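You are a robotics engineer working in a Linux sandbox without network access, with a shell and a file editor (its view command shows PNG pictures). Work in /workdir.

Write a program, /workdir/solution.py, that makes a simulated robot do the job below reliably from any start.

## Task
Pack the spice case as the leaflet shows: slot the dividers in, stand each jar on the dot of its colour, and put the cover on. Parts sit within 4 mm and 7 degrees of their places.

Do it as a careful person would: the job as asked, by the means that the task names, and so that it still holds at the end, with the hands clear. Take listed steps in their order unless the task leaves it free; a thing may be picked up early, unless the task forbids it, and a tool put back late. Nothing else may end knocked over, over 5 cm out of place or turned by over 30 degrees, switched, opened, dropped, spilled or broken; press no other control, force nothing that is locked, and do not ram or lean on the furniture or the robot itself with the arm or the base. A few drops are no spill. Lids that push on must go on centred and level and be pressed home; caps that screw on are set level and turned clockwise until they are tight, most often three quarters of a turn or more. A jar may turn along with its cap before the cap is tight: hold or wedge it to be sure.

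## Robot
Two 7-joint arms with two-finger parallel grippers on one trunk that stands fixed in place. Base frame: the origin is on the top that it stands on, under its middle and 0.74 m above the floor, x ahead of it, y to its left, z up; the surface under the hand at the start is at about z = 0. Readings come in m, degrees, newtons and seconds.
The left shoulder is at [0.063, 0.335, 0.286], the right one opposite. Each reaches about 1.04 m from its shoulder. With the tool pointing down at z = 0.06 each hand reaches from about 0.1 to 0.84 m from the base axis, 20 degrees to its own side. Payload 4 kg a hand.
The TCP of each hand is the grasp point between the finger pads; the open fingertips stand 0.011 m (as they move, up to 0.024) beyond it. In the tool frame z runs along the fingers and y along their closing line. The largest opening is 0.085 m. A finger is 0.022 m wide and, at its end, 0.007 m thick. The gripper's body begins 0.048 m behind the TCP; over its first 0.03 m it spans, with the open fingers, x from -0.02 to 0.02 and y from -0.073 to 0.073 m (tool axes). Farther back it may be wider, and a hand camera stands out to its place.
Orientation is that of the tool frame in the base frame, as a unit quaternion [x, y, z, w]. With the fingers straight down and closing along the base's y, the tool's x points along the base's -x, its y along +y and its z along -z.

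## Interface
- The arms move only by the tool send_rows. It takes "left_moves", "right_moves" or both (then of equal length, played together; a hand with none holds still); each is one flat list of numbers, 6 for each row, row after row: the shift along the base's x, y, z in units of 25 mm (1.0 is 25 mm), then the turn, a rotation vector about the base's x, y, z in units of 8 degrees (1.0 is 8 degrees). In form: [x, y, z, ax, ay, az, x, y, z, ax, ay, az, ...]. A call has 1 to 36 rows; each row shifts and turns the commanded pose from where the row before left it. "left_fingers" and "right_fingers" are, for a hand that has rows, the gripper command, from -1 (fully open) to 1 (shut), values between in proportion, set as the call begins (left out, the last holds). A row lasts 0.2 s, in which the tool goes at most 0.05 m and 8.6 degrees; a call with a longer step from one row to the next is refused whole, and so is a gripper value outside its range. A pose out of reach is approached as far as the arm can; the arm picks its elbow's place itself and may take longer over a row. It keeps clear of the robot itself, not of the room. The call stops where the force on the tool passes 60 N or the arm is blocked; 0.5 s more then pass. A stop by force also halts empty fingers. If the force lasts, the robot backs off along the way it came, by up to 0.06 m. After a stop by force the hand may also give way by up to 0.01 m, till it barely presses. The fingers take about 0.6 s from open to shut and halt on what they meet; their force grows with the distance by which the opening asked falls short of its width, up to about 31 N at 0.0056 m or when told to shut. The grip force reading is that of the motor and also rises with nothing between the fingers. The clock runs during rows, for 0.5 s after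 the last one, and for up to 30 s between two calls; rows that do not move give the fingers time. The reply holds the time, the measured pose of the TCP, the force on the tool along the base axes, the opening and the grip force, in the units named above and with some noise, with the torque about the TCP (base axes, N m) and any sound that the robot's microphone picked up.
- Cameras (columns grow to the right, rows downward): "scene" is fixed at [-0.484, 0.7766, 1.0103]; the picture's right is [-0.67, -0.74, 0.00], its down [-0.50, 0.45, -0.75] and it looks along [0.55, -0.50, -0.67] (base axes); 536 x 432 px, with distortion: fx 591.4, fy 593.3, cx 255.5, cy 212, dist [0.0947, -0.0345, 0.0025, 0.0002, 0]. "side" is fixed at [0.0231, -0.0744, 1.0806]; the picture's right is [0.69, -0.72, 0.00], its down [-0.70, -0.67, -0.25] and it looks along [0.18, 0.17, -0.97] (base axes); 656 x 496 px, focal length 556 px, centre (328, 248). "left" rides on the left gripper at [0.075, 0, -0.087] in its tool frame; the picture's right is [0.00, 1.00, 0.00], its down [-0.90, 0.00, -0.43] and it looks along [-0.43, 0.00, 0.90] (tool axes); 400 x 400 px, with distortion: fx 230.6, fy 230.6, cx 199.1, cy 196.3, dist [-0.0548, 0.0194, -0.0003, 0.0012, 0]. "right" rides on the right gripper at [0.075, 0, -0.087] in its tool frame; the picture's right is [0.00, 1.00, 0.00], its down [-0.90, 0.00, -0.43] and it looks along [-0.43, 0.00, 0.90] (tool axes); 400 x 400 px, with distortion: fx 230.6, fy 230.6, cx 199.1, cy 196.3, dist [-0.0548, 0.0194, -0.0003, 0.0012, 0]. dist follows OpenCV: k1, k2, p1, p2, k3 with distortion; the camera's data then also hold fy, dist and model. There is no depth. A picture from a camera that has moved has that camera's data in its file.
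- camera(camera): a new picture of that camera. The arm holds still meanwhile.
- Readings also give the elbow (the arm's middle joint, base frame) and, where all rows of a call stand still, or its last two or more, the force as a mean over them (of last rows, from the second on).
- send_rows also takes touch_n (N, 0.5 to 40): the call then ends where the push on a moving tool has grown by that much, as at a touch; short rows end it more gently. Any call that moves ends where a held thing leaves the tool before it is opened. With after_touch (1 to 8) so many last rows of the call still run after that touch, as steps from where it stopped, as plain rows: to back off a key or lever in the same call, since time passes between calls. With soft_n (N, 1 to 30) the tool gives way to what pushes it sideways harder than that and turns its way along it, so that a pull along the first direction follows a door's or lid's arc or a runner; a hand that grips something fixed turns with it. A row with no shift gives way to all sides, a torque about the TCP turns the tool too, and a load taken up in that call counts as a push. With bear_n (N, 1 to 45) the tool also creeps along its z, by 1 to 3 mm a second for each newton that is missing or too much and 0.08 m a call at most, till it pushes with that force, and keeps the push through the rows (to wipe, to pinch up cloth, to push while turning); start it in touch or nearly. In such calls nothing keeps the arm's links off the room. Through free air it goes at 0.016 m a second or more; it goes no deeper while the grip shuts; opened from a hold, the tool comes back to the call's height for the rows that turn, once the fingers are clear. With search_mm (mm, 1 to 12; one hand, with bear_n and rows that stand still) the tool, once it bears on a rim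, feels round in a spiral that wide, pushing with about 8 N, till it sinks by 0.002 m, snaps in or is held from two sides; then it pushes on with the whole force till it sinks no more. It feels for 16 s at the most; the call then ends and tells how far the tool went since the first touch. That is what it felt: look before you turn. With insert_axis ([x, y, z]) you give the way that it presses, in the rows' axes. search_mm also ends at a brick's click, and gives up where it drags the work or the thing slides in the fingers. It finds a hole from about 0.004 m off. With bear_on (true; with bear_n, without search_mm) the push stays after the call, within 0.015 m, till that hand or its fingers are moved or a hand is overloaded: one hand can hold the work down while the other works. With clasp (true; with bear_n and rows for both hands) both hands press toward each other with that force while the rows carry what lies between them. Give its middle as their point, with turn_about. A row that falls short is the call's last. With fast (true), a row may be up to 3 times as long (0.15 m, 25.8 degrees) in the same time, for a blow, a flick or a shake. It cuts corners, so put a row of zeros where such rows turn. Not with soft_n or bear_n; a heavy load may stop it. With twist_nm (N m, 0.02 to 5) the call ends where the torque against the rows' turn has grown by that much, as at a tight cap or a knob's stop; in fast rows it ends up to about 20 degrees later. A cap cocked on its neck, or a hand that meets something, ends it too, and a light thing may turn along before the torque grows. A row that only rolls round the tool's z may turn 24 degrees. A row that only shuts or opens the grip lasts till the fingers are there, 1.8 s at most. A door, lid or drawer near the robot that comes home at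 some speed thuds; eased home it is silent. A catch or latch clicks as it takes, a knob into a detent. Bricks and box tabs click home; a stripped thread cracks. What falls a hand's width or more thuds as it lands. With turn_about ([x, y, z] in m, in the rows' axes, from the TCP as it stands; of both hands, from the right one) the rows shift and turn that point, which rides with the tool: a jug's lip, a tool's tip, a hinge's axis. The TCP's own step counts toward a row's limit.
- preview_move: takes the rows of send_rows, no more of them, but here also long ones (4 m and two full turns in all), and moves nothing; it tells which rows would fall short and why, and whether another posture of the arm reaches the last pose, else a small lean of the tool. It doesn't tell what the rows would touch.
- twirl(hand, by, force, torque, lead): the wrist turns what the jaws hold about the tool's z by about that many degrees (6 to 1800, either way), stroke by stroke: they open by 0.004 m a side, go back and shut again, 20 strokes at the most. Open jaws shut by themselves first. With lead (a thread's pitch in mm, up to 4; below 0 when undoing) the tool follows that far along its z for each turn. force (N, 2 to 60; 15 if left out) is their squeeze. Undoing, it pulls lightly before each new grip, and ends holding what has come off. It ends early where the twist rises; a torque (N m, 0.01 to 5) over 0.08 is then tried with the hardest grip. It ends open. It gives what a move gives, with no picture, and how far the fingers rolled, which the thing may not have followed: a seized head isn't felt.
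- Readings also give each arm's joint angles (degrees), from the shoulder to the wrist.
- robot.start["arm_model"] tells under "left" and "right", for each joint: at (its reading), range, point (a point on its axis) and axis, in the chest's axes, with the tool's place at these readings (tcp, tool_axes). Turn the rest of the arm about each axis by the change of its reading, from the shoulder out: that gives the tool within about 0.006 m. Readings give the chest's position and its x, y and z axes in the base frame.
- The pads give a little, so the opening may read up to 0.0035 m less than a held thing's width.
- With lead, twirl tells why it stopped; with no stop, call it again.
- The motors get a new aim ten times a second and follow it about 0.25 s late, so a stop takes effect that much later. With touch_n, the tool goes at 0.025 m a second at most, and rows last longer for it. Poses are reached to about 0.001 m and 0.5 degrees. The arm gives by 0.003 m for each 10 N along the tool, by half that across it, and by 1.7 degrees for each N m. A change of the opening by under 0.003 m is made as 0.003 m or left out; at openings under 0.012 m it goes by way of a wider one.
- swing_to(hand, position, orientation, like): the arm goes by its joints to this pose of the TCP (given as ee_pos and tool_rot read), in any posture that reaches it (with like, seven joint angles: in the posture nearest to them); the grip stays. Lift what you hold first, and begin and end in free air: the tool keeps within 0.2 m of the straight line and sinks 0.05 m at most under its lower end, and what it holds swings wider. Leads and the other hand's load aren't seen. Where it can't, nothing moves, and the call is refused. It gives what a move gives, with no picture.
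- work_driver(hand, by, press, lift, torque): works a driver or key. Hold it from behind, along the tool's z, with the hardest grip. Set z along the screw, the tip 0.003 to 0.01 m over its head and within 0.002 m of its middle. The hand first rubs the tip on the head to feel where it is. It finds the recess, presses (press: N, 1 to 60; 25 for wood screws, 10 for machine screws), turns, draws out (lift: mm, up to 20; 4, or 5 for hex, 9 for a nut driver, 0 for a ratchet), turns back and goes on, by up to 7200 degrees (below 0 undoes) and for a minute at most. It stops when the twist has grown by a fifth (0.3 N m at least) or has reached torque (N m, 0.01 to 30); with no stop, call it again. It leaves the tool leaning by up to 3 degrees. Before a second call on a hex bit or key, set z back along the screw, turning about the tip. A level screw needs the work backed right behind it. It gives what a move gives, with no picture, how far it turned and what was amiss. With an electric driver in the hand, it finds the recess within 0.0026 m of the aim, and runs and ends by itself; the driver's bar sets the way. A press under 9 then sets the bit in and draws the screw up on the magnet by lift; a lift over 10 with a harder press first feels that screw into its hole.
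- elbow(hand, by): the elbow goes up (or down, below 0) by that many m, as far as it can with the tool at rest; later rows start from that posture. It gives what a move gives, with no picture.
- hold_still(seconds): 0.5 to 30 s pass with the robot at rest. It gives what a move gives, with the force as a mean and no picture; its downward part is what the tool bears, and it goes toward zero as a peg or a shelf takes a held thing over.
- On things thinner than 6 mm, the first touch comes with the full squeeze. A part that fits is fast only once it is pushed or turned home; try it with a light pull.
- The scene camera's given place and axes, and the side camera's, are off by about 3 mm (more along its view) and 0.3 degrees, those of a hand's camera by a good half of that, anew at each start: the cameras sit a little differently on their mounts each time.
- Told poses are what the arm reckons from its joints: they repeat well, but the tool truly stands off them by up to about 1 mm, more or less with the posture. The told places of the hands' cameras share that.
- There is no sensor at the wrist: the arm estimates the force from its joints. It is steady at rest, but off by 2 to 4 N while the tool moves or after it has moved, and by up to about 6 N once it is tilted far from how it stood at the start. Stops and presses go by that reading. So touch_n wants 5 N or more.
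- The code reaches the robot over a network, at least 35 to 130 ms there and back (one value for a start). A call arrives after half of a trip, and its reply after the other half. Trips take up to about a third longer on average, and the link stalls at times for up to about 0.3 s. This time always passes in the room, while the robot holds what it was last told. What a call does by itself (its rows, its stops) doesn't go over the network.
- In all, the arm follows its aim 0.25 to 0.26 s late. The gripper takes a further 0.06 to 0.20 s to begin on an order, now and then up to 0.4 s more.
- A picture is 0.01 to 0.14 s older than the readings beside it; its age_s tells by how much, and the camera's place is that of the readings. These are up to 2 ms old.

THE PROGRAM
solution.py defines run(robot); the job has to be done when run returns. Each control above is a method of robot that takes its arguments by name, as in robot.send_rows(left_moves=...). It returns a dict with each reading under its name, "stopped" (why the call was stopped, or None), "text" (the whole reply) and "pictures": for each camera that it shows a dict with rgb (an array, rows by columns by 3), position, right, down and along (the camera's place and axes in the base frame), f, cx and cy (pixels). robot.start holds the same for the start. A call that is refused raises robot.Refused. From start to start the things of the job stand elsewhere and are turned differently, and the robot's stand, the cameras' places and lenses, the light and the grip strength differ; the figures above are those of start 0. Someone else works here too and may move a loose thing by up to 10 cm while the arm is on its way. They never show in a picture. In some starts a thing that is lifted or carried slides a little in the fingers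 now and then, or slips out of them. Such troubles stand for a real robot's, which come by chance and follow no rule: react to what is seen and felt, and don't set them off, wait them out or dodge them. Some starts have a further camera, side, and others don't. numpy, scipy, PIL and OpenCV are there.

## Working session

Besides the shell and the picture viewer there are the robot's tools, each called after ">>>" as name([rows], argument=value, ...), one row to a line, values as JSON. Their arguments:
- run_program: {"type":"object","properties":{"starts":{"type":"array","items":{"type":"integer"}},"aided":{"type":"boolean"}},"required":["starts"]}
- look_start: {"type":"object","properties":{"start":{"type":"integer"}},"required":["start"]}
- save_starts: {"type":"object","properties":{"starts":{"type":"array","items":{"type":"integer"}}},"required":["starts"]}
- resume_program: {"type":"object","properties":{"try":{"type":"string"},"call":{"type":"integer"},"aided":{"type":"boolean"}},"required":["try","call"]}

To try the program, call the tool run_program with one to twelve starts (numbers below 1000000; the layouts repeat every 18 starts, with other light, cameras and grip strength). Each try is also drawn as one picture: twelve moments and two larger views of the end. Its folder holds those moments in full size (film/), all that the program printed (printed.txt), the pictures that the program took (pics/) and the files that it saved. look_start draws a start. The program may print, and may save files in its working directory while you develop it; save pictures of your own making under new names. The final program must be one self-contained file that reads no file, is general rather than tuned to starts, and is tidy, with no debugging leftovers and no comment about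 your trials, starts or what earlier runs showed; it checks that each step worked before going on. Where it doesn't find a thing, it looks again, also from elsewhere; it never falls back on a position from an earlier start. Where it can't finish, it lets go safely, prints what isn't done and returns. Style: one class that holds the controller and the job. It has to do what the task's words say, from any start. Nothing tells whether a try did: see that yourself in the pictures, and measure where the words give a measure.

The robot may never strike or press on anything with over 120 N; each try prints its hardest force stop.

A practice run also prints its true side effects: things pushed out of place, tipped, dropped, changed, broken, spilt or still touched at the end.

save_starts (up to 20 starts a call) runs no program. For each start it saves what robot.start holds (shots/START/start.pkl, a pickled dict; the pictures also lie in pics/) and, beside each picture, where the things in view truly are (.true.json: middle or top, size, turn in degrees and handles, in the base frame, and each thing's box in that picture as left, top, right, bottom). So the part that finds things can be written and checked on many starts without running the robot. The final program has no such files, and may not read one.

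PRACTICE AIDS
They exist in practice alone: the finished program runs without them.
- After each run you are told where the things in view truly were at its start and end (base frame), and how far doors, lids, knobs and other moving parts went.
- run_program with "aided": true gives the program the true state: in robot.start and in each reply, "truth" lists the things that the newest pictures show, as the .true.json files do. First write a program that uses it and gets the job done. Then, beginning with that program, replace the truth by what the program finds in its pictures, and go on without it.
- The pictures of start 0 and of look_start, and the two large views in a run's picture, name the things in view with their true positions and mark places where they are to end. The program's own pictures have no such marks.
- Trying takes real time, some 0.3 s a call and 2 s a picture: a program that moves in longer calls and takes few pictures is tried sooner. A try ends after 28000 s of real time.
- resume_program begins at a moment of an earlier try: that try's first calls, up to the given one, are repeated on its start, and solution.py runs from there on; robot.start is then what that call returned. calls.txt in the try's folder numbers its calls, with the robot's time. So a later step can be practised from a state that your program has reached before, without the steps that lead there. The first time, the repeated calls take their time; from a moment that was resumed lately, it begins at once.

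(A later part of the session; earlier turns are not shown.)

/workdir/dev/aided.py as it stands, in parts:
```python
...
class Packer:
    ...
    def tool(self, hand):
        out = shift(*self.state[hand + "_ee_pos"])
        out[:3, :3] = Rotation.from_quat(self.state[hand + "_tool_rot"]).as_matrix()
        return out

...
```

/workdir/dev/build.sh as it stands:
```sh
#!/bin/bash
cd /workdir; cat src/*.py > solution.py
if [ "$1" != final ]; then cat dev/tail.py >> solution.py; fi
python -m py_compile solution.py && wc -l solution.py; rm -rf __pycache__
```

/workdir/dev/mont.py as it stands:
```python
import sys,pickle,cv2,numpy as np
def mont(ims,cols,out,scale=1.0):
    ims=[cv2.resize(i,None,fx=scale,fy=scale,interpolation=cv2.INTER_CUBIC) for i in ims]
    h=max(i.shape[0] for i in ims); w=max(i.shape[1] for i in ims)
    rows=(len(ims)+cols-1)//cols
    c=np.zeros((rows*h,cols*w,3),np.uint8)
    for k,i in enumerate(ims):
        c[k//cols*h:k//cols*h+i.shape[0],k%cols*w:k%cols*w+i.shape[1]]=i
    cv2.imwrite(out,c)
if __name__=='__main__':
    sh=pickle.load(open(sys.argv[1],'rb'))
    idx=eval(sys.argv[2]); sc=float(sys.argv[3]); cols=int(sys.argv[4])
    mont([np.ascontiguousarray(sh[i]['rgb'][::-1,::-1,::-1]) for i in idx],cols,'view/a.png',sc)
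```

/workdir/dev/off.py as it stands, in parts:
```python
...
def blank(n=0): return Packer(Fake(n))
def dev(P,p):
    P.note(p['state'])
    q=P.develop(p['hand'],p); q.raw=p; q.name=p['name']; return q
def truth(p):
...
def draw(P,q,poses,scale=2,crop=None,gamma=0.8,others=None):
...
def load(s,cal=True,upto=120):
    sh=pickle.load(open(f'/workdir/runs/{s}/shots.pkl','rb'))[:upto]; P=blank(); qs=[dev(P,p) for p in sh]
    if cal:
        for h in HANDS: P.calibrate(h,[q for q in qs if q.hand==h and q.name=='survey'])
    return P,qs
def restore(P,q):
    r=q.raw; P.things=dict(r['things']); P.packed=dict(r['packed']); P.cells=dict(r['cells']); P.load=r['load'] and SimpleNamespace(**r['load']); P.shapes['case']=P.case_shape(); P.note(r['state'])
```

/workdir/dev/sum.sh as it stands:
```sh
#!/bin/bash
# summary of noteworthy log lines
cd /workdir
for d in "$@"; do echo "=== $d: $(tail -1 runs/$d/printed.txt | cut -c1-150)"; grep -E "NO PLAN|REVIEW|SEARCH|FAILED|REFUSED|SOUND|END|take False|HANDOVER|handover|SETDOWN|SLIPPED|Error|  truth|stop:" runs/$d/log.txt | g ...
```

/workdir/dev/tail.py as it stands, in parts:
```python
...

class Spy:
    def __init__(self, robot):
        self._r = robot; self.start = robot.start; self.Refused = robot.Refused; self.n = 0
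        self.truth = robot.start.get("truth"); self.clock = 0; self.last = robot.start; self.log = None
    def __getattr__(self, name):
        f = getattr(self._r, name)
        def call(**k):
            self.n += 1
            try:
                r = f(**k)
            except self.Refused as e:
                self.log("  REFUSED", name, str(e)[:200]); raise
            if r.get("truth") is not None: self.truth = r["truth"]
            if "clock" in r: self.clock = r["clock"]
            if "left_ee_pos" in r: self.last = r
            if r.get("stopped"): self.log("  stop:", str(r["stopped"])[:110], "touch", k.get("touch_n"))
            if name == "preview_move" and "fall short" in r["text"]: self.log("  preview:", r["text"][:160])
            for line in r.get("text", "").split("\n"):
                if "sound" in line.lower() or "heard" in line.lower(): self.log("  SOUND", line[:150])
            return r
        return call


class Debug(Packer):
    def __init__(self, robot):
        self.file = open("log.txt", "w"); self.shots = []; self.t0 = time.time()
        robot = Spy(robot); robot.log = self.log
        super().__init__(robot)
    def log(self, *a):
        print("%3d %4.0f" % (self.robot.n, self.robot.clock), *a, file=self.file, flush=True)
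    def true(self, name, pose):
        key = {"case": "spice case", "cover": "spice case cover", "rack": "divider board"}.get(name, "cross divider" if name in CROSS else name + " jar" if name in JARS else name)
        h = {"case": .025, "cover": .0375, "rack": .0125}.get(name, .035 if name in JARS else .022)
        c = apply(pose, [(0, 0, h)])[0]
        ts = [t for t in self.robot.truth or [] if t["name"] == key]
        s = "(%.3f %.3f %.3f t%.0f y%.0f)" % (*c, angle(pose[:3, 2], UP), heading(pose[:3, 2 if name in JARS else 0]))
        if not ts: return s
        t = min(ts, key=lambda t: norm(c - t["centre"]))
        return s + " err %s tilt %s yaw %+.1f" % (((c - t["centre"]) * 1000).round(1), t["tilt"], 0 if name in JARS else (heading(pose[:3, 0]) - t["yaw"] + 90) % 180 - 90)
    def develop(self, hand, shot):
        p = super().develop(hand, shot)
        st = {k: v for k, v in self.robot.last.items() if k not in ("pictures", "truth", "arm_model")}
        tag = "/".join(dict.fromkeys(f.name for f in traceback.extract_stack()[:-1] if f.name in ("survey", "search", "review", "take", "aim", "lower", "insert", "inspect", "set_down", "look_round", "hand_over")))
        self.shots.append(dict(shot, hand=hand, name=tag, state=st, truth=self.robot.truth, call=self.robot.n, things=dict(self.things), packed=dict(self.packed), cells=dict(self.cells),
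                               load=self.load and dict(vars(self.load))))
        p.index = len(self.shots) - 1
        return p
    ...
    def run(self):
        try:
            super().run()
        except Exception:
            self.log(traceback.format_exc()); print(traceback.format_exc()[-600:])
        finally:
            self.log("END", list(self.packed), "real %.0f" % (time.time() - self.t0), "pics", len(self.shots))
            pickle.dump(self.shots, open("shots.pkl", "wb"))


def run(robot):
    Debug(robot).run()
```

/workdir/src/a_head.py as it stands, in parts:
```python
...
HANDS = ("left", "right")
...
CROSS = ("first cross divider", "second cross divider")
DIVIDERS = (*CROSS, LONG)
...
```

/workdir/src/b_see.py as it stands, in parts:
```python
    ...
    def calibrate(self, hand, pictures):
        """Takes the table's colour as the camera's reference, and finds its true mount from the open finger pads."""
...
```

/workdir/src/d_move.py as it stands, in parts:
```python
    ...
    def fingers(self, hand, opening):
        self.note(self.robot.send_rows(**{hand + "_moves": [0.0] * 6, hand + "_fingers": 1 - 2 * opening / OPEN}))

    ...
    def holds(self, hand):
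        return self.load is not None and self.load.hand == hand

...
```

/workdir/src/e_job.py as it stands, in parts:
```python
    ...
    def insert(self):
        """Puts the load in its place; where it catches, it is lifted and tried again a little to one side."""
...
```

```bash
cd /workdir; python - <<'E'
def sub(f,a,b,n=1):
    s=open(f).read(); assert s.count(a)>=1,(f,a); open(f,'w').write(s.replace(a,b) if n==0 else s.replace(a,b,n))
f='dev/tail.py'
sub(f,'''        super().__init__(robot)
''','''        super().__init__(robot)
        self.dropped = set(); self.dice = np.random.default_rng(int(abs(np.sum(robot.start["left_joint angles"])) * 10) + int(robot.start["pictures"]["left"]["f"] * 100))
    def follow(self, hand, poses, step=0.04, **o):
        if self.holds(hand) and self.load.name in INJECT and self.load.name not in self.dropped and len(poses) > 3:
            name = self.load.name; self.dropped.add(name)
            k = int(np.clip(self.dice.uniform(-0.1, 1.25) * len(poses), 0, len(poses)))
            if k: super().follow(hand, poses[:k], step, **o)
            self.log("INJECT", name, k, len(poses), self.tool[hand][:3, 3].round(3))
            self.fingers(hand, self.load.width + 0.008); self.fingers(hand, 0)
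            return False
        return super().follow(hand, poses, step, **o)
    def dragging(self, name):
        r = super().dragging(name); self.log("DRAG", name, r and (r[0], r[1][:3, 3].round(3), np.round(r[2], 3))); return r
''')
sub(f,'''        try:
            super().run()''','''        global STEPS
        STEPS = STEPS[:UPTO]
        try:
            super().run()''')
sub(f,'''class Spy:''','''INJECT = DIVIDERS
UPTO = 2


class Spy:''')
sub(f,'''"look_round", "hand_over")''','''"look_round", "hand_over", "drag")''')
sub('dev/sum.sh','NO PLAN|','NO PLAN|INJECT|DRAG|  find (long|first|second)|')
sub('dev/sum.sh','grep -v "touch 7$"','grep -v "touch [67]$" | grep -v "^ 2[0-9] .*find"')
E
dev/build.sh; cat dev/t14.py; cat dev/both.sh
```

```text
1678 solution.py
from off import *
from t6 import err,alltruth
ALL=RUNS+['008_start%d'%s for s in (36,37,42,46,49,52)]
plan=os.environ.get('PLAN')
for s in sys.argv[1:] or ALL:
    sh=[p for p in pickle.load(open(f'/workdir/runs/{s}/shots.pkl','rb')) if p['name']=='survey'][:8]; P=blank(); sv=[dev(P,p) for p in sh]
    for h in HANDS: P.calibrate(h,[q for q in sv if q.hand==h])
    T,tl=alltruth(sv); print(s); P.overview=P.first_overview=sv; line=''
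    for p in sh:
        for t in p['truth']:
            if t['name']=='divider board': T['rack']=shift(*t['centre'][:2])@turn(z=t['yaw']); tl['rack']=0
    ref=P.refine; log=[]
    def spy(*a):
        g=ref(*a); log.append(g); return g
    P.refine=spy; t0=time.time()
    for name in THINGS:
        log.clear()
        if not P.find(name,sv): print('  NONE',name,['%.2f %.2f'%(g.quality,g.colour) for g in log]); continue
        g=[g for g in log if g.pose is P.things[name]][0]
        k=name if name not in CROSS else min(CROSS,key=lambda k:norm(T[k][:3,3]-g.pose[:3,3]))
        e=err(name,g.pose,T[k],tl[k])
        if name=='case': e=(e[0],e[1],(e[2]+90)%180-90)
        if norm(e[0])>3 or abs(e[1])>6 or abs(e[2])>3: print('   BAD %-9s'%name[:9],e[0].round(1),'tilt %d %+.1f yaw %+.1f'%(tl[k],e[1],e[2]),'q %.2f c %.2f n %d'%(g.quality,g.colour,g.seen))
        line+='%s %d q%.0f c%.0f|'%(name[:3],len(log),g.quality*100,g.colour*100)
    print('  ',line,'%.0fs'%(time.time()-t0), P.read_dots(sv))
    if not plan: continue
    for h in HANDS: P.tool[h]=HOME[h]; P.joints[h]=POSTURE; P.elbow[h]=P.shoulder[h]+[0.02,0,0.42]; P.width[h]=OPEN
    P.in_reach=lambda *a:True; P.park=lambda h:None
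    for step in STEPS:
        for name in sorted(step,key=P.effort):
            t=time.time(); p=P.plan(name,P.places(name)); direct=bool(p); p=p or P.plan(name)
            if not p: print('   NO PLAN',name)
            elif not direct or p.cost>3 or norm(p.lift[:2,3])>0:
                a=P.split(p.hand,P.things[p.name]@p.grasp)
                print('   ',name,direct,p.hand,"cost %.2f lean %.0f roll %.0f" % (p.cost, norm(a[0]), a[2]),'from',P.things[p.name][:3,3],P.things[p.name][:3,2],'lift',p.lift[:3,3], "%.1fs" % (time.time() - t))
                if not direct:
                    for o,pl in P.meetings(p.hand,name,inv(p.grasp),p.width)[:2]:
                        tk=o@inv(p.grasp)@pl.grasp; print('       offer',o[:3,3],o[:3,2],P.split(p.hand,o)[2].round(),'take',tk[:3,2],P.split(pl.hand,tk)[2].round(), 'lean',angle(pl.grasp[:3,2],-UP).round())
            P.packed[name]=inv(P.things['case'])@P.places(name)[0]; P.things.pop(name); P.shapes['case']=P.case_shape()
#!/bin/bash
# usage: both.sh script args... : splits args over two processes
cd /workdir/dev; s=$1; shift; a=(); b=(); i=0
for x in "$@"; do if (( i++ % 2 )); then b+=("$x"); else a+=("$x"); fi; done
OMP_NUM_THREADS=1 python $s "${a[@]}" > /tmp/a.txt 2>&1 &
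if (( ${#b[@]} )); then OMP_NUM_THREADS=1 python $s "${b[@]}" > /tmp/b.txt 2>&1; else : > /tmp/b.txt; fi; wait; cat /tmp/a.txt /tmp/b.txt
```

>>> run_program(starts=[60,77,79,80,83,84,86,87], aided=true)

```text
start 60: the simulator could not run this start; take another

start 77: the simulator could not run this start; take another

start 79: the program ran to its end; ended at 668 s after 323 calls; force stops 0; side effects: none; picture: runs/012_start79/film.png
truly, at the start (base frame, m): spice case middle [0.371, 0.054, 0.025], turned 86.0 degrees; long divider middle [0.305, 0.315, 0.031], turned -95.0 degrees; cross divider middle [0.242, 0.389, 0.031], turned -95.0 degrees; cross divider middle [0.23, 0.254, 0.031], turned -95.0 degrees; turmeric jar middle [0.417, -0.157, 0.044], turned 91.0 degrees; paprika jar middle [0.196, -0.04, 0.035], turned 170.0 degrees; mint jar middle [0.253, -0.226, 0.044], turned -22.0 degrees; salt jar middle [0.557, -0.443, 0.035], turned 73.0 degrees; pepper jar middle [0.188, -0.304, 0.04], turned 107.0 degrees; sumac jar middle [0.258, -0.475, 0.035], turned 77.0 degrees; spice case cover middle [0.453, 0.328, 0.047], turned 170.0 degrees; divider board middle [0.34, 0.312, 0.013], turned -95.0 degrees; spice case leaflet middle [0.605, 0.02, 0.133], turned -90.0 degrees; jar board middle [0.345, -0.27, 0.005], turned -90.0 degrees; teal t-shirt middle [0.364, 0.604, 0.04], its own corners (two of the hem, then the upper outer ends) [[0.424, 0.63, 0.005], [0.373, 0.583, 0.005], [0.257, 0.616, 0.005], [0.339, 0.644, 0.005]], the middle of its top edge [0.348, 0.623, 0.083], 17% lying open; clothes basket middle [0.345, 0.592, 0.045], turned -90.0 degrees
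truly, at the end (base frame, m): spice case middle [0.381, 0.054, 0.025], turned 89.0 degrees; long divider middle [0.381, 0.054, 0.026], turned -91.0 degrees; cross divider middle [0.381, 0.082, 0.026], turned 179.0 degrees; cross divider middle [0.38, 0.026, 0.026], turned -2.0 degrees; turmeric jar middle [0.417, -0.157, 0.044], turned 91.0 degrees; paprika jar middle [0.196, -0.04, 0.035], turned 170.0 degrees; mint jar middle [0.253, -0.226, 0.044], turned -22.0 degrees; salt jar middle [0.557, -0.443, 0.035], turned 73.0 degrees; pepper jar middle [0.188, -0.304, 0.04], turned 107.0 degrees; sumac jar middle [0.258, -0.475, 0.035], turned 77.0 degrees; spice case cover middle [0.451, 0.328, 0.047], turned 170.0 degrees; teal t-shirt middle [0.364, 0.604, 0.04], its own corners (two of the hem, then the upper outer ends) [[0.424, 0.63, 0.005], [0.373, 0.583, 0.005], [0.257, 0.616, 0.005], [0.339, 0.644, 0.005]], the middle of its top edge [0.348, 0.623, 0.083], 17% lying open; clothes basket middle [0.345, 0.592, 0.045], turned -90.0 degrees; divider board middle [0.339, 0.312, 0.013], turned -95.0 degrees; jar board middle [0.345, -0.27, 0.005], turned -90.0 degrees
The case is packed.

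start 80: the simulator could not run this start; take another

start 83: the program ran to its end; ended at 739 s after 328 calls; force stops 0; side effects: none; picture: runs/012_start83/film.png
truly, at the start (base frame, m): spice case middle [0.297, 0.177, 0.025], turned 7.0 degrees; long divider middle [0.285, 0.408, 0.031], turned -87.0 degrees; cross divider middle [0.212, 0.472, 0.031], turned -87.0 degrees; cross divider middle [0.22, 0.336, 0.031], turned -87.0 degrees; turmeric jar middle [0.399, -0.297, 0.044], turned 102.0 degrees; paprika jar middle [0.477, -0.211, 0.044], turned 8.0 degrees; mint jar middle [0.316, -0.39, 0.035], turned -55.0 degrees; salt jar middle [0.255, -0.06, 0.044], turned 24.0 degrees; pepper jar middle [0.369, -0.043, 0.044], turned -133.0 degrees; sumac jar middle [0.351, 0.04, 0.035], turned 162.0 degrees; spice case cover middle [0.477, 0.451, 0.045], turned 92.0 degrees; jar board middle [0.345, -0.17, 0.005], turned -90.0 degrees; spice case leaflet middle [0.601, 0.111, 0.133], turned -89.0 degrees; divider board middle [0.32, 0.41, 0.013], turned -87.0 degrees
truly, at the end (base frame, m): spice case middle [0.297, 0.176, 0.025], turned 7.0 degrees; long divider middle [0.297, 0.176, 0.026], turned 7.0 degrees; cross divider middle [0.325, 0.18, 0.026], turned 97.0 degrees; cross divider middle [0.268, 0.173, 0.026], turned -83.0 degrees; turmeric jar middle [0.399, -0.297, 0.044], turned 102.0 degrees; paprika jar middle [0.477, -0.211, 0.044], turned 8.0 degrees; mint jar middle [0.316, -0.39, 0.035], turned -55.0 degrees; salt jar middle [0.255, -0.06, 0.044], turned 24.0 degrees; pepper jar middle [0.369, -0.043, 0.044], turned -133.0 degrees; sumac jar middle [0.351, 0.04, 0.035], turned 162.0 degrees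; spice case cover middle [0.477, 0.452, 0.045], turned 92.0 degrees; divider board middle [0.32, 0.411, 0.013], turned -87.0 degrees; teal t-shirt middle [0.363, 0.704, 0.04], its own corners (two of the hem, then the upper outer ends) [[0.424, 0.73, 0.005], [0.373, 0.683, 0.005], [0.257, 0.716, 0.005], [0.339, 0.744, 0.005]], the middle of its top edge [0.348, 0.723, 0.083], 17% lying open; clothes basket middle [0.345, 0.692, 0.045], turned -90.0 degrees; jar board middle [0.345, -0.17, 0.005], turned -90.0 degrees
The case is packed.

start 84: the program ran to its end; ended at 630 s after 312 calls; force stops 0; side effects: none; picture: runs/012_start84/film.png
truly, at the start (base frame, m): spice case middle [0.303, 0.034, 0.025], turned 5.0 degrees; long divider middle [0.316, 0.317, 0.031], turned -90.0 degrees; cross divider middle [0.246, 0.385, 0.031], turned -90.0 degrees; cross divider middle [0.246, 0.249, 0.031], turned -90.0 degrees; turmeric jar middle [0.47, -0.425, 0.04], turned 176.0 degrees; paprika jar middle [0.219, -0.482, 0.035], turned 54.0 degrees; mint jar middle [0.401, -0.11, 0.039], turned -3.0 degrees; salt jar middle [0.28, -0.246, 0.044], turned 22.0 degrees; pepper jar middle [0.262, -0.101, 0.035], turned 91.0 degrees; sumac jar middle [0.087, -0.065, 0.035], turned -7.0 degrees; spice case cover middle [0.466, 0.367, 0.047], turned 0.0 degrees; divider board middle [0.351, 0.317, 0.013], turned -90.0 degrees; spice case leaflet middle [0.605, 0.02, 0.133], turned -90.0 degrees; jar board middle [0.345, -0.27, 0.005], turned -90.0 degrees; teal t-shirt middle [0.364, 0.604, 0.04], its own corners (two of the hem, then the upper outer ends) [[0.424, 0.63, 0.005], [0.373, 0.583, 0.005], [0.257, 0.616, 0.005], [0.339, 0.644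, 0.005]], the middle of its top edge [0.348, 0.623, 0.083], 17% lying open; clothes basket middle [0.345, 0.592, 0.045], turned -90.0 degrees
truly, at the end (base frame, m): spice case middle [0.303, 0.034, 0.025], turned 5.0 degrees; long divider middle [0.304, 0.034, 0.026], turned -175.0 degrees; cross divider middle [0.333, 0.036, 0.026], turned -85.0 degrees; cross divider middle [0.276, 0.031, 0.026], turned -85.0 degrees; turmeric jar middle [0.47, -0.425, 0.04], turned 176.0 degrees; paprika jar middle [0.219, -0.482, 0.035], turned 54.0 degrees; mint jar middle [0.401, -0.11, 0.039], turned -3.0 degrees; salt jar middle [0.28, -0.246, 0.044], turned 22.0 degrees; pepper jar middle [0.262, -0.101, 0.035], turned 91.0 degrees; sumac jar middle [0.087, -0.065, 0.035], turned -7.0 degrees; spice case cover middle [0.464, 0.368, 0.047], turned 0.0 degrees; teal t-shirt middle [0.364, 0.604, 0.04], its own corners (two of the hem, then the upper outer ends) [[0.424, 0.63, 0.005], [0.373, 0.583, 0.005], [0.257, 0.616, 0.005], [0.339, 0.644, 0.005]], the middle of its top edge [0.348, 0.623, 0.083], 17% lying open; clothes basket middle [0.345, 0.592, 0.045], turned -90.0 degrees; divider board middle [0.35, 0.317, 0.013], turned -90.0 degrees; jar board middle [0.345, -0.27, 0.005], turned -90.0 degrees
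The case is packed.

start 86: the simulator could not run this start; take another

start 87: the simulator could not run this start; take another
```

```bash
cd /workdir; ls runs | tail -9; for d in runs/012_*; do echo $d $(ls $d | tr '\n' ' '); tail -2 $d/log.txt | cut -c1-150; done; dmesg 2>/dev/null | tail -5; N=30 dev/sum.sh 012_start79 012_start83 012_start84
```

```text
011_start63
012_start60
012_start77
012_start79
012_start80
012_start83
012_start84
012_start86
012_start87
runs/012_start60 log.txt pics printed.txt solution.py
 97  192   misfit long divider side 0.9 high -0.2 turn 0.2
 97  192   lower 0 7 OK
runs/012_start77 log.txt pics printed.txt solution.py
114  222     refine first cross divider [33] q 0.86 c 0.26 n 79 (0.241 0.483 0.030 t0 y-91) err [ 0.1 -0.7 -1.2] tilt 0 yaw +0.3
114  222     refine first cross divider [33, 18, 19] q 0.77 c 0.73 n 180 (0.241 0.484 0.030 t0 y-91) err [ 0.1  0.4 -1. ] tilt 0 yaw +0.3
runs/012_start79 calls.txt film film.png log.txt pics printed.txt shots.pkl solution.py
322  664   misfit second cross divider side 1.0 high -0.3 turn 0.6
323  668 END ['long divider', 'first cross divider', 'second cross divider'] real 3315 pics 103
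runs/012_start80 log.txt pics printed.txt solution.py
 73  161   truth long divider [0.348, 0.017, 0.047] 101 -117.0
 73  161 NO PLAN long divider 2
runs/012_start83 calls.txt film film.png log.txt pics printed.txt shots.pkl solution.py
327  734   misfit first cross divider side 0.4 high 1.8 turn 1.5
328  739 END ['long divider', 'second cross divider', 'first cross divider'] real 3374 pics 92
runs/012_start84 calls.txt film film.png log.txt pics printed.txt shots.pkl solution.py
311  625   misfit second cross divider side 0.6 high 0.3 turn 0.6
312  630 END ['long divider', 'first cross divider', 'second cross divider'] real 3298 pics 92
runs/012_start86 log.txt pics printed.txt solution.py
 72  151   truth long divider [0.359, -0.025, 0.026] 8 -162.0
 72  151   misfit long divider side 27.2 high 1.9 turn 12.9
runs/012_start87 log.txt pics printed.txt solution.py
 74  176     refine long divider [21] q 0.71 c 0.50 n 146 (0.310 0.069 0.067 t27 y89) err [-0.5  1.   2.3] tilt 27 yaw +0.3
 74  176     refine long divider [21, 18, 19] q 0.70 c 0.72 n 904 (0.310 0.068 0.065 t27 y89) err [-0.4 -0.3 -0. ] tilt 27 yaw +0.3
=== 012_start79: The case is packed.
 37   91 INJECT long divider 0 12 [0.31 0.32 0.11]
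 39   93   TRAVEL FAILED left [0.37 0.06 0.11] [0.31 0.32 0.11] [-5.1, 15.9, 8.0, 137.2, -24.1, 33.4, -51.1]
 39   93 SLIPPED long divider [0.31 0.32 0.11]
 42   99 REVIEW long divider [0.3  0.32 0.09]
 70  139   find long divider (0.305 0.315 0.030 t0 y-95) err [-0.5  0.  -0.5] tilt 0 yaw -0.1
 70  139   truth long divider [0.305, 0.315, 0.031] 0 -95.0
119  228 INJECT first cross divider 17 17 [0.4  0.08 0.11]
121  231   TRAVEL FAILED left [0.4  0.08 0.11] [0.4  0.08 0.11] [5.2, 49.2, -44.9, 89.5, 23.2, 69.0, -49.7]
121  231 SLIPPED first cross divider [0.4  0.08 0.11]
124  249 REVIEW first cross divider [0.37 0.08 0.09]
152  365   find first cross divider (0.375 0.082 0.027 t0 y-5) err [0.5 0.1 0.8] tilt 0 yaw +0.3
152  365   truth cross divider [0.374, 0.082, 0.026] 0 175.0
152  365   truth cross divider [0.228, 0.254, 0.031] 0 -95.0
167  400 INJECT second cross divider 13 17 [0.37 0.05 0.15]
169  402   TRAVEL FAILED left [0.4  0.02 0.11] [0.37 0.05 0.15] [12.6, 41.1, -41.3, 90.3, 18.0, 71.3, -38.3]
169  402 SLIPPED second cross divider [0.37 0.05 0.15]
172  410 REVIEW second cross divider [0.34 0.06 0.14]
201  463   find second cross divider (0.348 0.061 0.071 t2 y161) err [0.1 0.  0. ] tilt 2 yaw +0.3
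201  463   truth cross divider [0.374, 0.082, 0.026] 0 175.0
201  463   truth cross divider [0.348, 0.061, 0.071] 2 -19.0
227  532   lower 0 7 FAILED
238  548   stop: stopped in row 14 (left hand): touch 9
240  548   lower 0 9 FAILED
253  566   lower 0.0012 9 FAILED
303  636   lower 0 7 FAILED
323  668 END ['long divider', 'first cross divider', 'second cross divider'] real 3315 pics 103
=== 012_start83: The case is packed.
 38   86 INJECT long divider 5 16 [0.29 0.35 0.15]
 40   88   TRAVEL FAILED left [0.3  0.18 0.11] [0.29 0.35 0.15] [-0.6, 7.0, 18.0, 134.4, -14.3, 44.7, -42.9]
 40   88 SLIPPED long divider [0.29 0.35 0.15]
 43   94 REVIEW long divider [0.29 0.35 0.14]
 72  134   find long divider (0.265 0.357 0.027 t90 y76) err [-0.6 -0.5  0.3] tilt 90 yaw -0.2
 72  134   truth long divider [0.266, 0.357, 0.027] 90 -104.0
 72  134 NO PLAN long divider 2
 72  134 NO PLAN long divider False
 72  134 DRAG long divider ('left', array([0.27, 0.36, 0.05]), array([0.  , 0.04, 0.  ]))
 78  170 REVIEW long divider [0.26 0.4  0.03]
106  286   find long divider (0.266 0.370 0.027 t91 y75) err [-0.3 -0.4  0.3] tilt 90 yaw +0.1
106  286   truth long divider [0.266, 0.37, 0.027] 90 -105.0
106  286 NO PLAN long divider 2
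120  328 HANDOVER long divider
142  375   handover True
156  393   lower 0 7 FAILED
189  448 INJECT first cross divider 20 28 [0.3  0.24 0.15]
191  451   TRAVEL FAILED left [0.33 0.15 0.11] [0.3  0.24 0.15] [7.8, 10.6, -21.2, 129.7, 12.0, 44.7, 0.9]
191  451 SLIPPED first cross divider [0.3  0.24 0.15]
194  458 REVIEW first cross divider [0.28 0.26 0.13]
222  505   find first cross divider (0.309 0.281 0.012 t89 y-19) err [-0.3 -0.6  0.7] tilt 90 yaw +0.2
222  505   truth cross divider [0.309, 0.282, 0.011] 90 161.0
222  505   truth cross divider [0.219, 0.336, 0.031] 0 -87.0
235  548 INJECT second cross divider 7 9 [0.27 0.14 0.15]
237  551   TRAVEL FAILED left [0.27 0.14 0.11] [0.27 0.14 0.15] [63.0, 29.0, 9.5, 108.7, 10.5, 69.6, -156.6]
237  551 SLIPPED second cross divider [0.27 0.14 0.15]
240  558 REVIEW second cross divider [0.27 0.17 0.14]
270  616   find second cross divider (0.266 0.172 0.027 t3 y-83) err [-2.1  0.2  0.6] tilt 0 yaw -0.2
270  616   truth cross divider [0.309, 0.282, 0.011] 90 161.0
270  616   truth cross divider [0.268, 0.172, 0.026] 0 -83.0
=== 012_start84: The case is packed.
 39   90 INJECT long divider 2 16 [0.32 0.32 0.15]
 41   92   TRAVEL FAILED left [0.31 0.03 0.1 ] [0.32 0.32 0.15] [-2.8, 7.3, 2.1, 133.0, -9.3, 40.3, -78.6]
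 41   92 SLIPPED long divider [0.32 0.32 0.15]
 44   98 REVIEW long divider [0.32 0.32 0.14]
 72  136   find long divider (0.315 0.316 0.031 t1 y-90) err [-0.8 -0.9 -0.2] tilt 0 yaw +0.4
 72  136   truth long divider [0.316, 0.317, 0.031] 0 -90.0
100  176   lower 0 7 FAILED
113  189   lower 0 9 FAILED
114  191   stop: stopped in row 7 (left hand): the held thing left the tool; the commanded pose is now the measured one touch None
114  191 SLIPPED long divider [0.31 0.03 0.1 ]
117  197 REVIEW long divider [0.31 0.03 0.09]
146  279   find long divider (0.305 0.034 0.027 t0 y5) err [ 0.7 -0.2  1.3] tilt 0 yaw -0.1
146  279   truth long divider [0.304, 0.034, 0.026] 0 -175.0
161  333 INJECT first cross divider 6 11 [0.26 0.1  0.15]
163  336   TRAVEL FAILED left [0.28 0.   0.11] [0.26 0.1  0.15] [34.4, 22.7, -27.2, 115.1, 18.5, 57.1, 14.7]
163  336 SLIPPED first cross divider [0.26 0.1  0.15]
166  342 REVIEW first cross divider [0.26 0.12 0.14]
196  402   find first cross divider (0.260 0.134 0.047 t33 y-88) err [-0.4 -0.4  0.8] tilt 33 yaw +0.1
196  402   truth cross divider [0.245, 0.385, 0.031] 0 -90.0
196  402   truth cross divider [0.26, 0.134, 0.046] 33 -88.0
243  496 INJECT second cross divider 2 28 [0.24 0.41 0.15]
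245  499   TRAVEL FAILED left [0.33 0.01 0.11] [0.24 0.41 0.15] [14.7, 19.8, 74.8, 135.3, -31.8, 61.2, -7.8]
245  499 SLIPPED second cross divider [0.24 0.41 0.15]
248  506 REVIEW second cross divider [0.24 0.38 0.14]
277  554   find second cross divider (0.244 0.387 0.030 t0 y-89) err [-1.  -1.4 -0.9] tilt 0 yaw -0.4
277  554   truth cross divider [0.245, 0.388, 0.031] 0 -89.0
277  554   truth cross divider [0.276, 0.031, 0.026] 0 -85.0
312  630 END ['long divider', 'first cross divider', 'second cross divider'] real 3298 pics 92
```

```bash
cd /workdir; f(){ awk -v a=$2 -v b=$3 '$1>=a && $1<=b' runs/$1/log.txt | grep -v "fit case" | cut -c1-190 | sed 's/the force on the tool changed by as much as was asked.*touch/touch/'; echo; }; f 012_start79 201 304 | grep -v "refine.*\[.*,.*,"|tail -42; f 012_start84 72 114| tail -22; f 012_start83 142 170 | tail -20
```

```text
216  520   watch True slope 55 off 4 [-7.5, 13.2, -9.9, 126.6, -54.1, 53.5, -53.7]
218  520     fit second cross divider [59, 60] q 0.84 n 149 d [ 0.4  0.2  0.3 -0.8 -0.1  0. ] (0.370 0.025 0.080 t1 y176) err [ 0.5 -0.2 -0.4] tilt 0 yaw -0.4
224  528     fit second cross divider [61, 62] q 0.82 n 137 d [-0.9  0.  -0.9 -0.1 -0.4 -0. ] (0.367 0.025 0.062 t1 y175) err [-0.9 -0.7  0.6] tilt 1 yaw +0.1
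224  528   misfit second cross divider side 0.3 high 36.0 turn 0.6
225  532   stop: stopped in row 14 (left hand): touch 7
227  532     fit second cross divider [63, 64] q 0.80 n 118 d [ 2.7  0.1 -1.1 -0.1  0.7  0. ] (0.370 0.025 0.029 t1 y176) err [ 2.4 -0.4  2.5] tilt 1 yaw -0.5
227  532   misfit second cross divider side 3.4 high 3.4 turn 0.9
227  532   lower 0 7 FAILED
231  537     fit second cross divider [65, 66] q 0.85 n 147 d [-2.6 -0.1  1.5  0.1 -0.5 -0. ] (0.364 0.026 0.078 t1 y175) err [-0.8 -0.1  0.1] tilt 1 yaw +0.1
237  544     fit second cross divider [67, 68] q 0.82 n 139 d [-0.3  0.  -0.9 -0.  -0.2 -0. ] (0.367 0.025 0.062 t0 y175) err [-0.1 -0.6  1. ] tilt 1 yaw +0.1
237  544   misfit second cross divider side 0.8 high 36.1 turn 0.1
238  548   stop: stopped in row 14 (left hand): touch 9
240  548     fit second cross divider [69, 70] q 0.81 n 117 d [-0.1  0.  -1.1 -0.1  0.4  0. ] (0.367 0.025 0.029 t0 y175) err [-0.6 -0.2  2.6] tilt 1 yaw +0.0
240  548   misfit second cross divider side 0.5 high 3.1 turn 0.2
240  548   lower 0 9 FAILED
244  553     fit second cross divider [71, 72] q 0.84 n 147 d [ 0.2 -0.1  2.2  0.1 -0.2 -0. ] (0.367 0.025 0.078 t1 y175) err [-0.5 -0.7 -0.2] tilt 1 yaw +0.1
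250  560     fit second cross divider [73, 74] q 0.83 n 137 d [-0.   0.  -0.1 -0.  -0.1 -0. ] (0.367 0.026 0.062 t0 y176) err [-0.1 -0.6 -0.4] tilt 1 yaw +0.5
250  560   misfit second cross divider side 1.1 high 36.0 turn 0.5
253  566     fit second cross divider [75, 76] q 0.75 n 125 d [-0.5  0.  -1.8 -0.   0.4  0. ] (0.366 0.024 0.028 t0 y175) err [-0.3 -0.7  2.3] tilt 1 yaw +0.0
253  566   misfit second cross divider side 1.3 high 2.7 turn 0.2
253  566   lower 0.0012 9 FAILED
257  571     fit second cross divider [77, 78] q 0.85 n 147 d [ 0.4 -0.1  1.8  0.  -0.4  0. ] (0.367 0.026 0.078 t0 y175) err [ 0.1 -0.4 -0.1] tilt 1 yaw -0.4
263  578     fit second cross divider [79, 80] q 0.82 n 134 d [ 0.   0.  -0.  -0.   0.1 -0. ] (0.367 0.025 0.061 t0 y175) err [-0.9 -1.   0.8] tilt 1 yaw -0.3
263  578   misfit second cross divider side 0.4 high 34.9 turn 0.4
266  583     fit second cross divider [81, 82] q 0.76 n 119 d [-0.8  0.  -1.4 -0.1 -0.6  0.1] (0.367 0.025 0.028 t1 y175) err [-1.  -0.1  1.5] tilt 1 yaw +0.1
266  583   misfit second cross divider side 1.1 high 2.4 turn 0.7
266  583   lower -0.0012 9 OK
271  590     fit second cross divider [83, 84] q 0.72 n 156 d [-0.5 -0.4  1.6 -0.1  0.5 -0. ] (0.368 0.025 0.029 t0 y175) err [-0.5  0.3  3.1] tilt 0 yaw +0.1
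272  594   misfit second cross divider side 0.1 high 3.4 turn 0.4
273  594 PLAN second cross divider left cost 1.24 lean 6/6 roll 45/45 w 0.003 goal [0.37 0.03 0.  ] 0.6s
275  596     refine second cross divider [85] q 0.92 c 0.30 n 86 (0.368 0.025 0.031 t1 y175) err [0.  0.2 5.4] tilt 0 yaw +0.2
277  598     refine second cross divider [86] q 0.87 c 0.31 n 108 (0.366 0.025 0.034 t1 y175) err [-1.6 -0.2  8.4] tilt 0 yaw +0.2
285  612   take True width 0.0032 [35.5, 35.4, -19.3, 116.3, 32.2, 28.5, -74.3]
289  620   watch True slope 55 off 5 [-5.9, 13.2, -8.4, 126.7, -54.2, 53.7, -53.5]
291  620     fit second cross divider [87, 88] q 0.83 n 147 d [-1.4  0.2  4.3 -0.7  0.2 -0.1] (0.367 0.025 0.075 t1 y175) err [-0.5 -0.1  0.3] tilt 0 yaw -0.0
294  623     fit second cross divider [89, 90] q 0.83 n 149 d [-0.1  0.  -0.  -0.1  0.  -0. ] (0.379 0.025 0.080 t0 y178) err [-0.3 -0.6 -0.2] tilt 1 yaw +0.5
300  630     fit second cross divider [91, 92] q 0.80 n 137 d [-0.2  0.  -0.3 -0.  -0.6  0. ] (0.378 0.025 0.060 t1 y178) err [-0.8 -0.8  0.2] tilt 1 yaw +0.4
300  630   misfit second cross divider side 0.5 high 34.6 turn 0.8
303  636     fit second cross divider [93, 94] q 0.76 n 119 d [-0.1 -0.  -1.5 -0.1  0.4  0.1] (0.379 0.025 0.028 t0 y178) err [-1.5  0.1  1.8] tilt 1 yaw +0.3
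303  636   misfit second cross divider side 0.0 high 2.7 turn 0.3
303  636   lower 0 7 FAILED

 73  136 PLAN long divider left cost 1.47 lean 6/6 roll 87/52 w 0.003 goal [0.3  0.03 0.  ] 3.5s
 75  146     refine long divider [21] q 0.87 c 0.28 n 118 (0.315 0.316 0.031 t1 y-90) err [-0.8 -0.7 -0.1] tilt 0 yaw +0.4
 75  146     refine long divider [21, 18, 19] q 0.76 c 0.70 n 634 (0.315 0.316 0.031 t1 y-90) err [-0.8 -0.8  0.2] tilt 0 yaw +0.4
 77  148     refine long divider [22] q 0.86 c 0.09 n 150 (0.315 0.320 0.031 t2 y-90) err [-1.5  3.3  0.3] tilt 0 yaw +0.5
 77  148     refine long divider [22, 21, 18] q 0.78 c 0.62 n 794 (0.315 0.316 0.031 t0 y-90) err [-0.8 -0.8  0.3] tilt 0 yaw +0.4
 85  158   take True width 0.0027 [-2.5, 24.6, 2.8, 140.6, -24.4, 16.7, -61.6]
 89  167   watch True slope 55 off -5 [-31.5, 5.2, -34.0, 135.9, -53.5, 52.6, -53.4]
 91  167     fit long divider [23, 24] q 0.76 n 202 d [-0.3  0.   1.1  0.1 -0.6 -0.2] (0.303 0.033 0.078 t1 y-174) err [-0.4 -0.3 -1. ] tilt 0 yaw -0.2
 97  172     fit long divider [25, 26] q 0.73 n 186 d [-0.   0.1  0.2 -0.1  0.  -0. ] (0.302 0.033 0.061 t0 y-175) err [-0.5 -0.8 -1.1] tilt 0 yaw +0.4
 97  172   misfit long divider side 0.3 high 35.2 turn 0.3
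100  176     fit long divider [27, 28] q 0.78 n 112 d [ 3.6 -0.2 -0.1  0.1 -0.1  0.2] (0.306 0.034 0.025 t0 y-175) err [ 2.7  0.6 -1.2] tilt 0 yaw -0.1
100  176   misfit long divider side 3.7 high -0.6 turn 0.3
100  176   lower 0 7 FAILED
104  180     fit long divider [29, 30] q 0.76 n 192 d [-3.3  0.2 -0.1 -0.1 -0.  -0.2] (0.298 0.033 0.080 t0 y-175) err [-0.7 -0.3 -1. ] tilt 1 yaw +0.1
110  185     fit long divider [31, 32] q 0.72 n 189 d [-0.2 -0.   0.4  0.1  0.3 -0. ] (0.302 0.033 0.061 t1 y-175) err [-1.2  0.3 -1.3] tilt 1 yaw +0.0
110  185   misfit long divider side 0.6 high 35.2 turn 0.8
113  189     fit long divider [33, 34] q 0.73 n 126 d [ 3.7 -0.2 -1.6  0.  -1.2  0.1] (0.306 0.034 0.026 t1 y-175) err [2.1 0.5 0.4] tilt 0 yaw -0.0
113  189   misfit long divider side 4.1 high 0.7 turn 1.3
113  189   lower 0 9 FAILED
114  191   stop: stopped in row 7 (left hand): the held thing left the tool; the commanded pose is now the measured one touch None
114  191 SLIPPED long divider [0.31 0.03 0.1 ]

142  375   swing left [-146.6, -8.6, -113.6, 103.1, -8.1, 73.5, -24.7] [-18.8, 3.0, 3.7, 104.9, -0.4, 72.0, -37.5]
142  375   handover True
145  381   watch True slope 55 off -7 [-32.4, 12.3, 12.7, 126.2, -32.0, 78.3, -27.3]
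147  381     fit long divider [38, 39] q 0.78 n 190 d [-0.8  0.   0.3  0.4  0.4 -0.1] (0.296 0.177 0.080 t1 y-173) err [-0.3 -0.1  0.2] tilt 1 yaw +0.2
153  388     fit long divider [40, 41] q 0.79 n 186 d [ 0.4 -0.1 -0.2  0.1  0.   0.1] (0.297 0.177 0.061 t0 y-173) err [-0.4  0.2  0.4] tilt 1 yaw +0.1
153  388   misfit long divider side 0.1 high 35.6 turn 0.2
156  393     fit long divider [42, 43] q 0.77 n 131 d [ 4.4 -0.1 -0.9 -0.1 -1.1  0.1] (0.300 0.178 0.027 t1 y-173) err [4.3 0.8 1.1] tilt 1 yaw +0.0
156  393   misfit long divider side 4.1 high 1.3 turn 1.1
156  393   lower 0 7 FAILED
160  398     fit long divider [44, 45] q 0.78 n 190 d [-4.6  0.1  1.2 -0.   1.1 -0. ] (0.292 0.177 0.079 t1 y-173) err [-0.8  0.6 -0.4] tilt 1 yaw +0.2
164  403     fit long divider [46, 47] q 0.77 n 189 d [ 0.2 -0.  -0.3  0.1 -0.1  0. ] (0.296 0.177 0.061 t0 y-173) err [0.1 0.7 0.1] tilt 1 yaw +0.2
164  403   misfit long divider side 0.7 high 35.2 turn 0.1
167  408     fit long divider [48, 49] q 0.77 n 126 d [ 0.8 -0.1 -0.6 -0.  -0.8  0.1] (0.296 0.176 0.027 t1 y-173) err [0.4 0.7 0.7] tilt 0 yaw +0.1
167  408   misfit long divider side 0.6 high 1.1 turn 1.0
167  408   lower 0 9 OK
```

```bash
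cd /workdir; cat > dev/t22.py <<'E'
import sys; sys.path.insert(0,'dev')
from off import *
sh=pickle.load(open('runs/012_start79/shots.pkl','rb')); P=blank(); sv=[dev(P,p) for p in sh[:8]]
for h in HANDS: P.calibrate(h,[q for q in sv if q.hand==h])
ims=[]
for i in (67,68,69,70,83,84):
    q=dev(P,sh[i]); restore(P,q); T,_=truth(sh[i])
    print(i,[(t['name'],t['centre'],t['yaw'],t['tilt']) for t in sh[i]['truth'] if 'divider' in t['name'] and 'board' not in t['name'] or t['name']=='spice case'], P.tool['left'][:3,3]*1000, sh[i]['state']['left_force'])
    k=min([k for k in CROSS if k in T],key=lambda k:T[k][1,3])
    ims.append(draw(P,q,{k:T[k]},scale=3,crop=(T[k][:3,3]+[0,0,.03],100)))
cv2.imwrite('view/v.png',np.vstack([np.hstack(ims[0::2]),np.hstack(ims[1::2])]))
E
OMP_NUM_THREADS=1 timeout 200 python dev/t22.py
```

```text
67 [('spice case', [0.37, 0.054, 0.025], 85.0, 0), ('long divider', [0.371, 0.054, 0.026], -95.0, 0), ('cross divider', [0.373, 0.082, 0.026], 175.0, 1), ('cross divider', [0.367, 0.026, 0.061], -5.0, 1)] [345.5  27.3  84.9] [0.4, -0.3, 0.7]
68 [('spice case', [0.37, 0.054, 0.025], 85.0, 0), ('long divider', [0.371, 0.054, 0.026], -95.0, 0), ('cross divider', [0.373, 0.082, 0.026], 175.0, 1), ('cross divider', [0.367, 0.026, 0.061], -5.0, 1)] [345.5  27.3  84.9] [0.4, -0.3, 0.7]
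69 [('spice case', [0.37, 0.054, 0.025], 85.0, 0), ('long divider', [0.371, 0.054, 0.026], -95.0, 0), ('cross divider', [0.373, 0.082, 0.026], 175.0, 0), ('cross divider', [0.368, 0.025, 0.026], -5.0, 1)] [346.1  26.7  50.3] [1.1, -0.1, 2.4]
70 [('spice case', [0.37, 0.054, 0.025], 85.0, 0), ('long divider', [0.371, 0.054, 0.026], -95.0, 0), ('cross divider', [0.373, 0.082, 0.026], 175.0, 0), ('cross divider', [0.368, 0.025, 0.026], -5.0, 1)] [346.1  26.7  50.3] [1.1, -0.1, 2.4]
83 [('spice case', [0.37, 0.053, 0.025], 85.0, 0), ('long divider', [0.371, 0.054, 0.026], -95.0, 0), ('cross divider', [0.373, 0.082, 0.026], 175.0, 1), ('cross divider', [0.368, 0.025, 0.026], -5.0, 0)] [345.   26.5 138.1] [-0.1, -0.1, 0.5]
84 [('spice case', [0.37, 0.053, 0.025], 85.0, 0), ('long divider', [0.371, 0.054, 0.026], -95.0, 0), ('cross divider', [0.373, 0.082, 0.026], 175.0, 1), ('cross divider', [0.368, 0.025, 0.026], -5.0, 0)] [345.   26.5 138.1] [-0.1, -0.1, 0.5]
```

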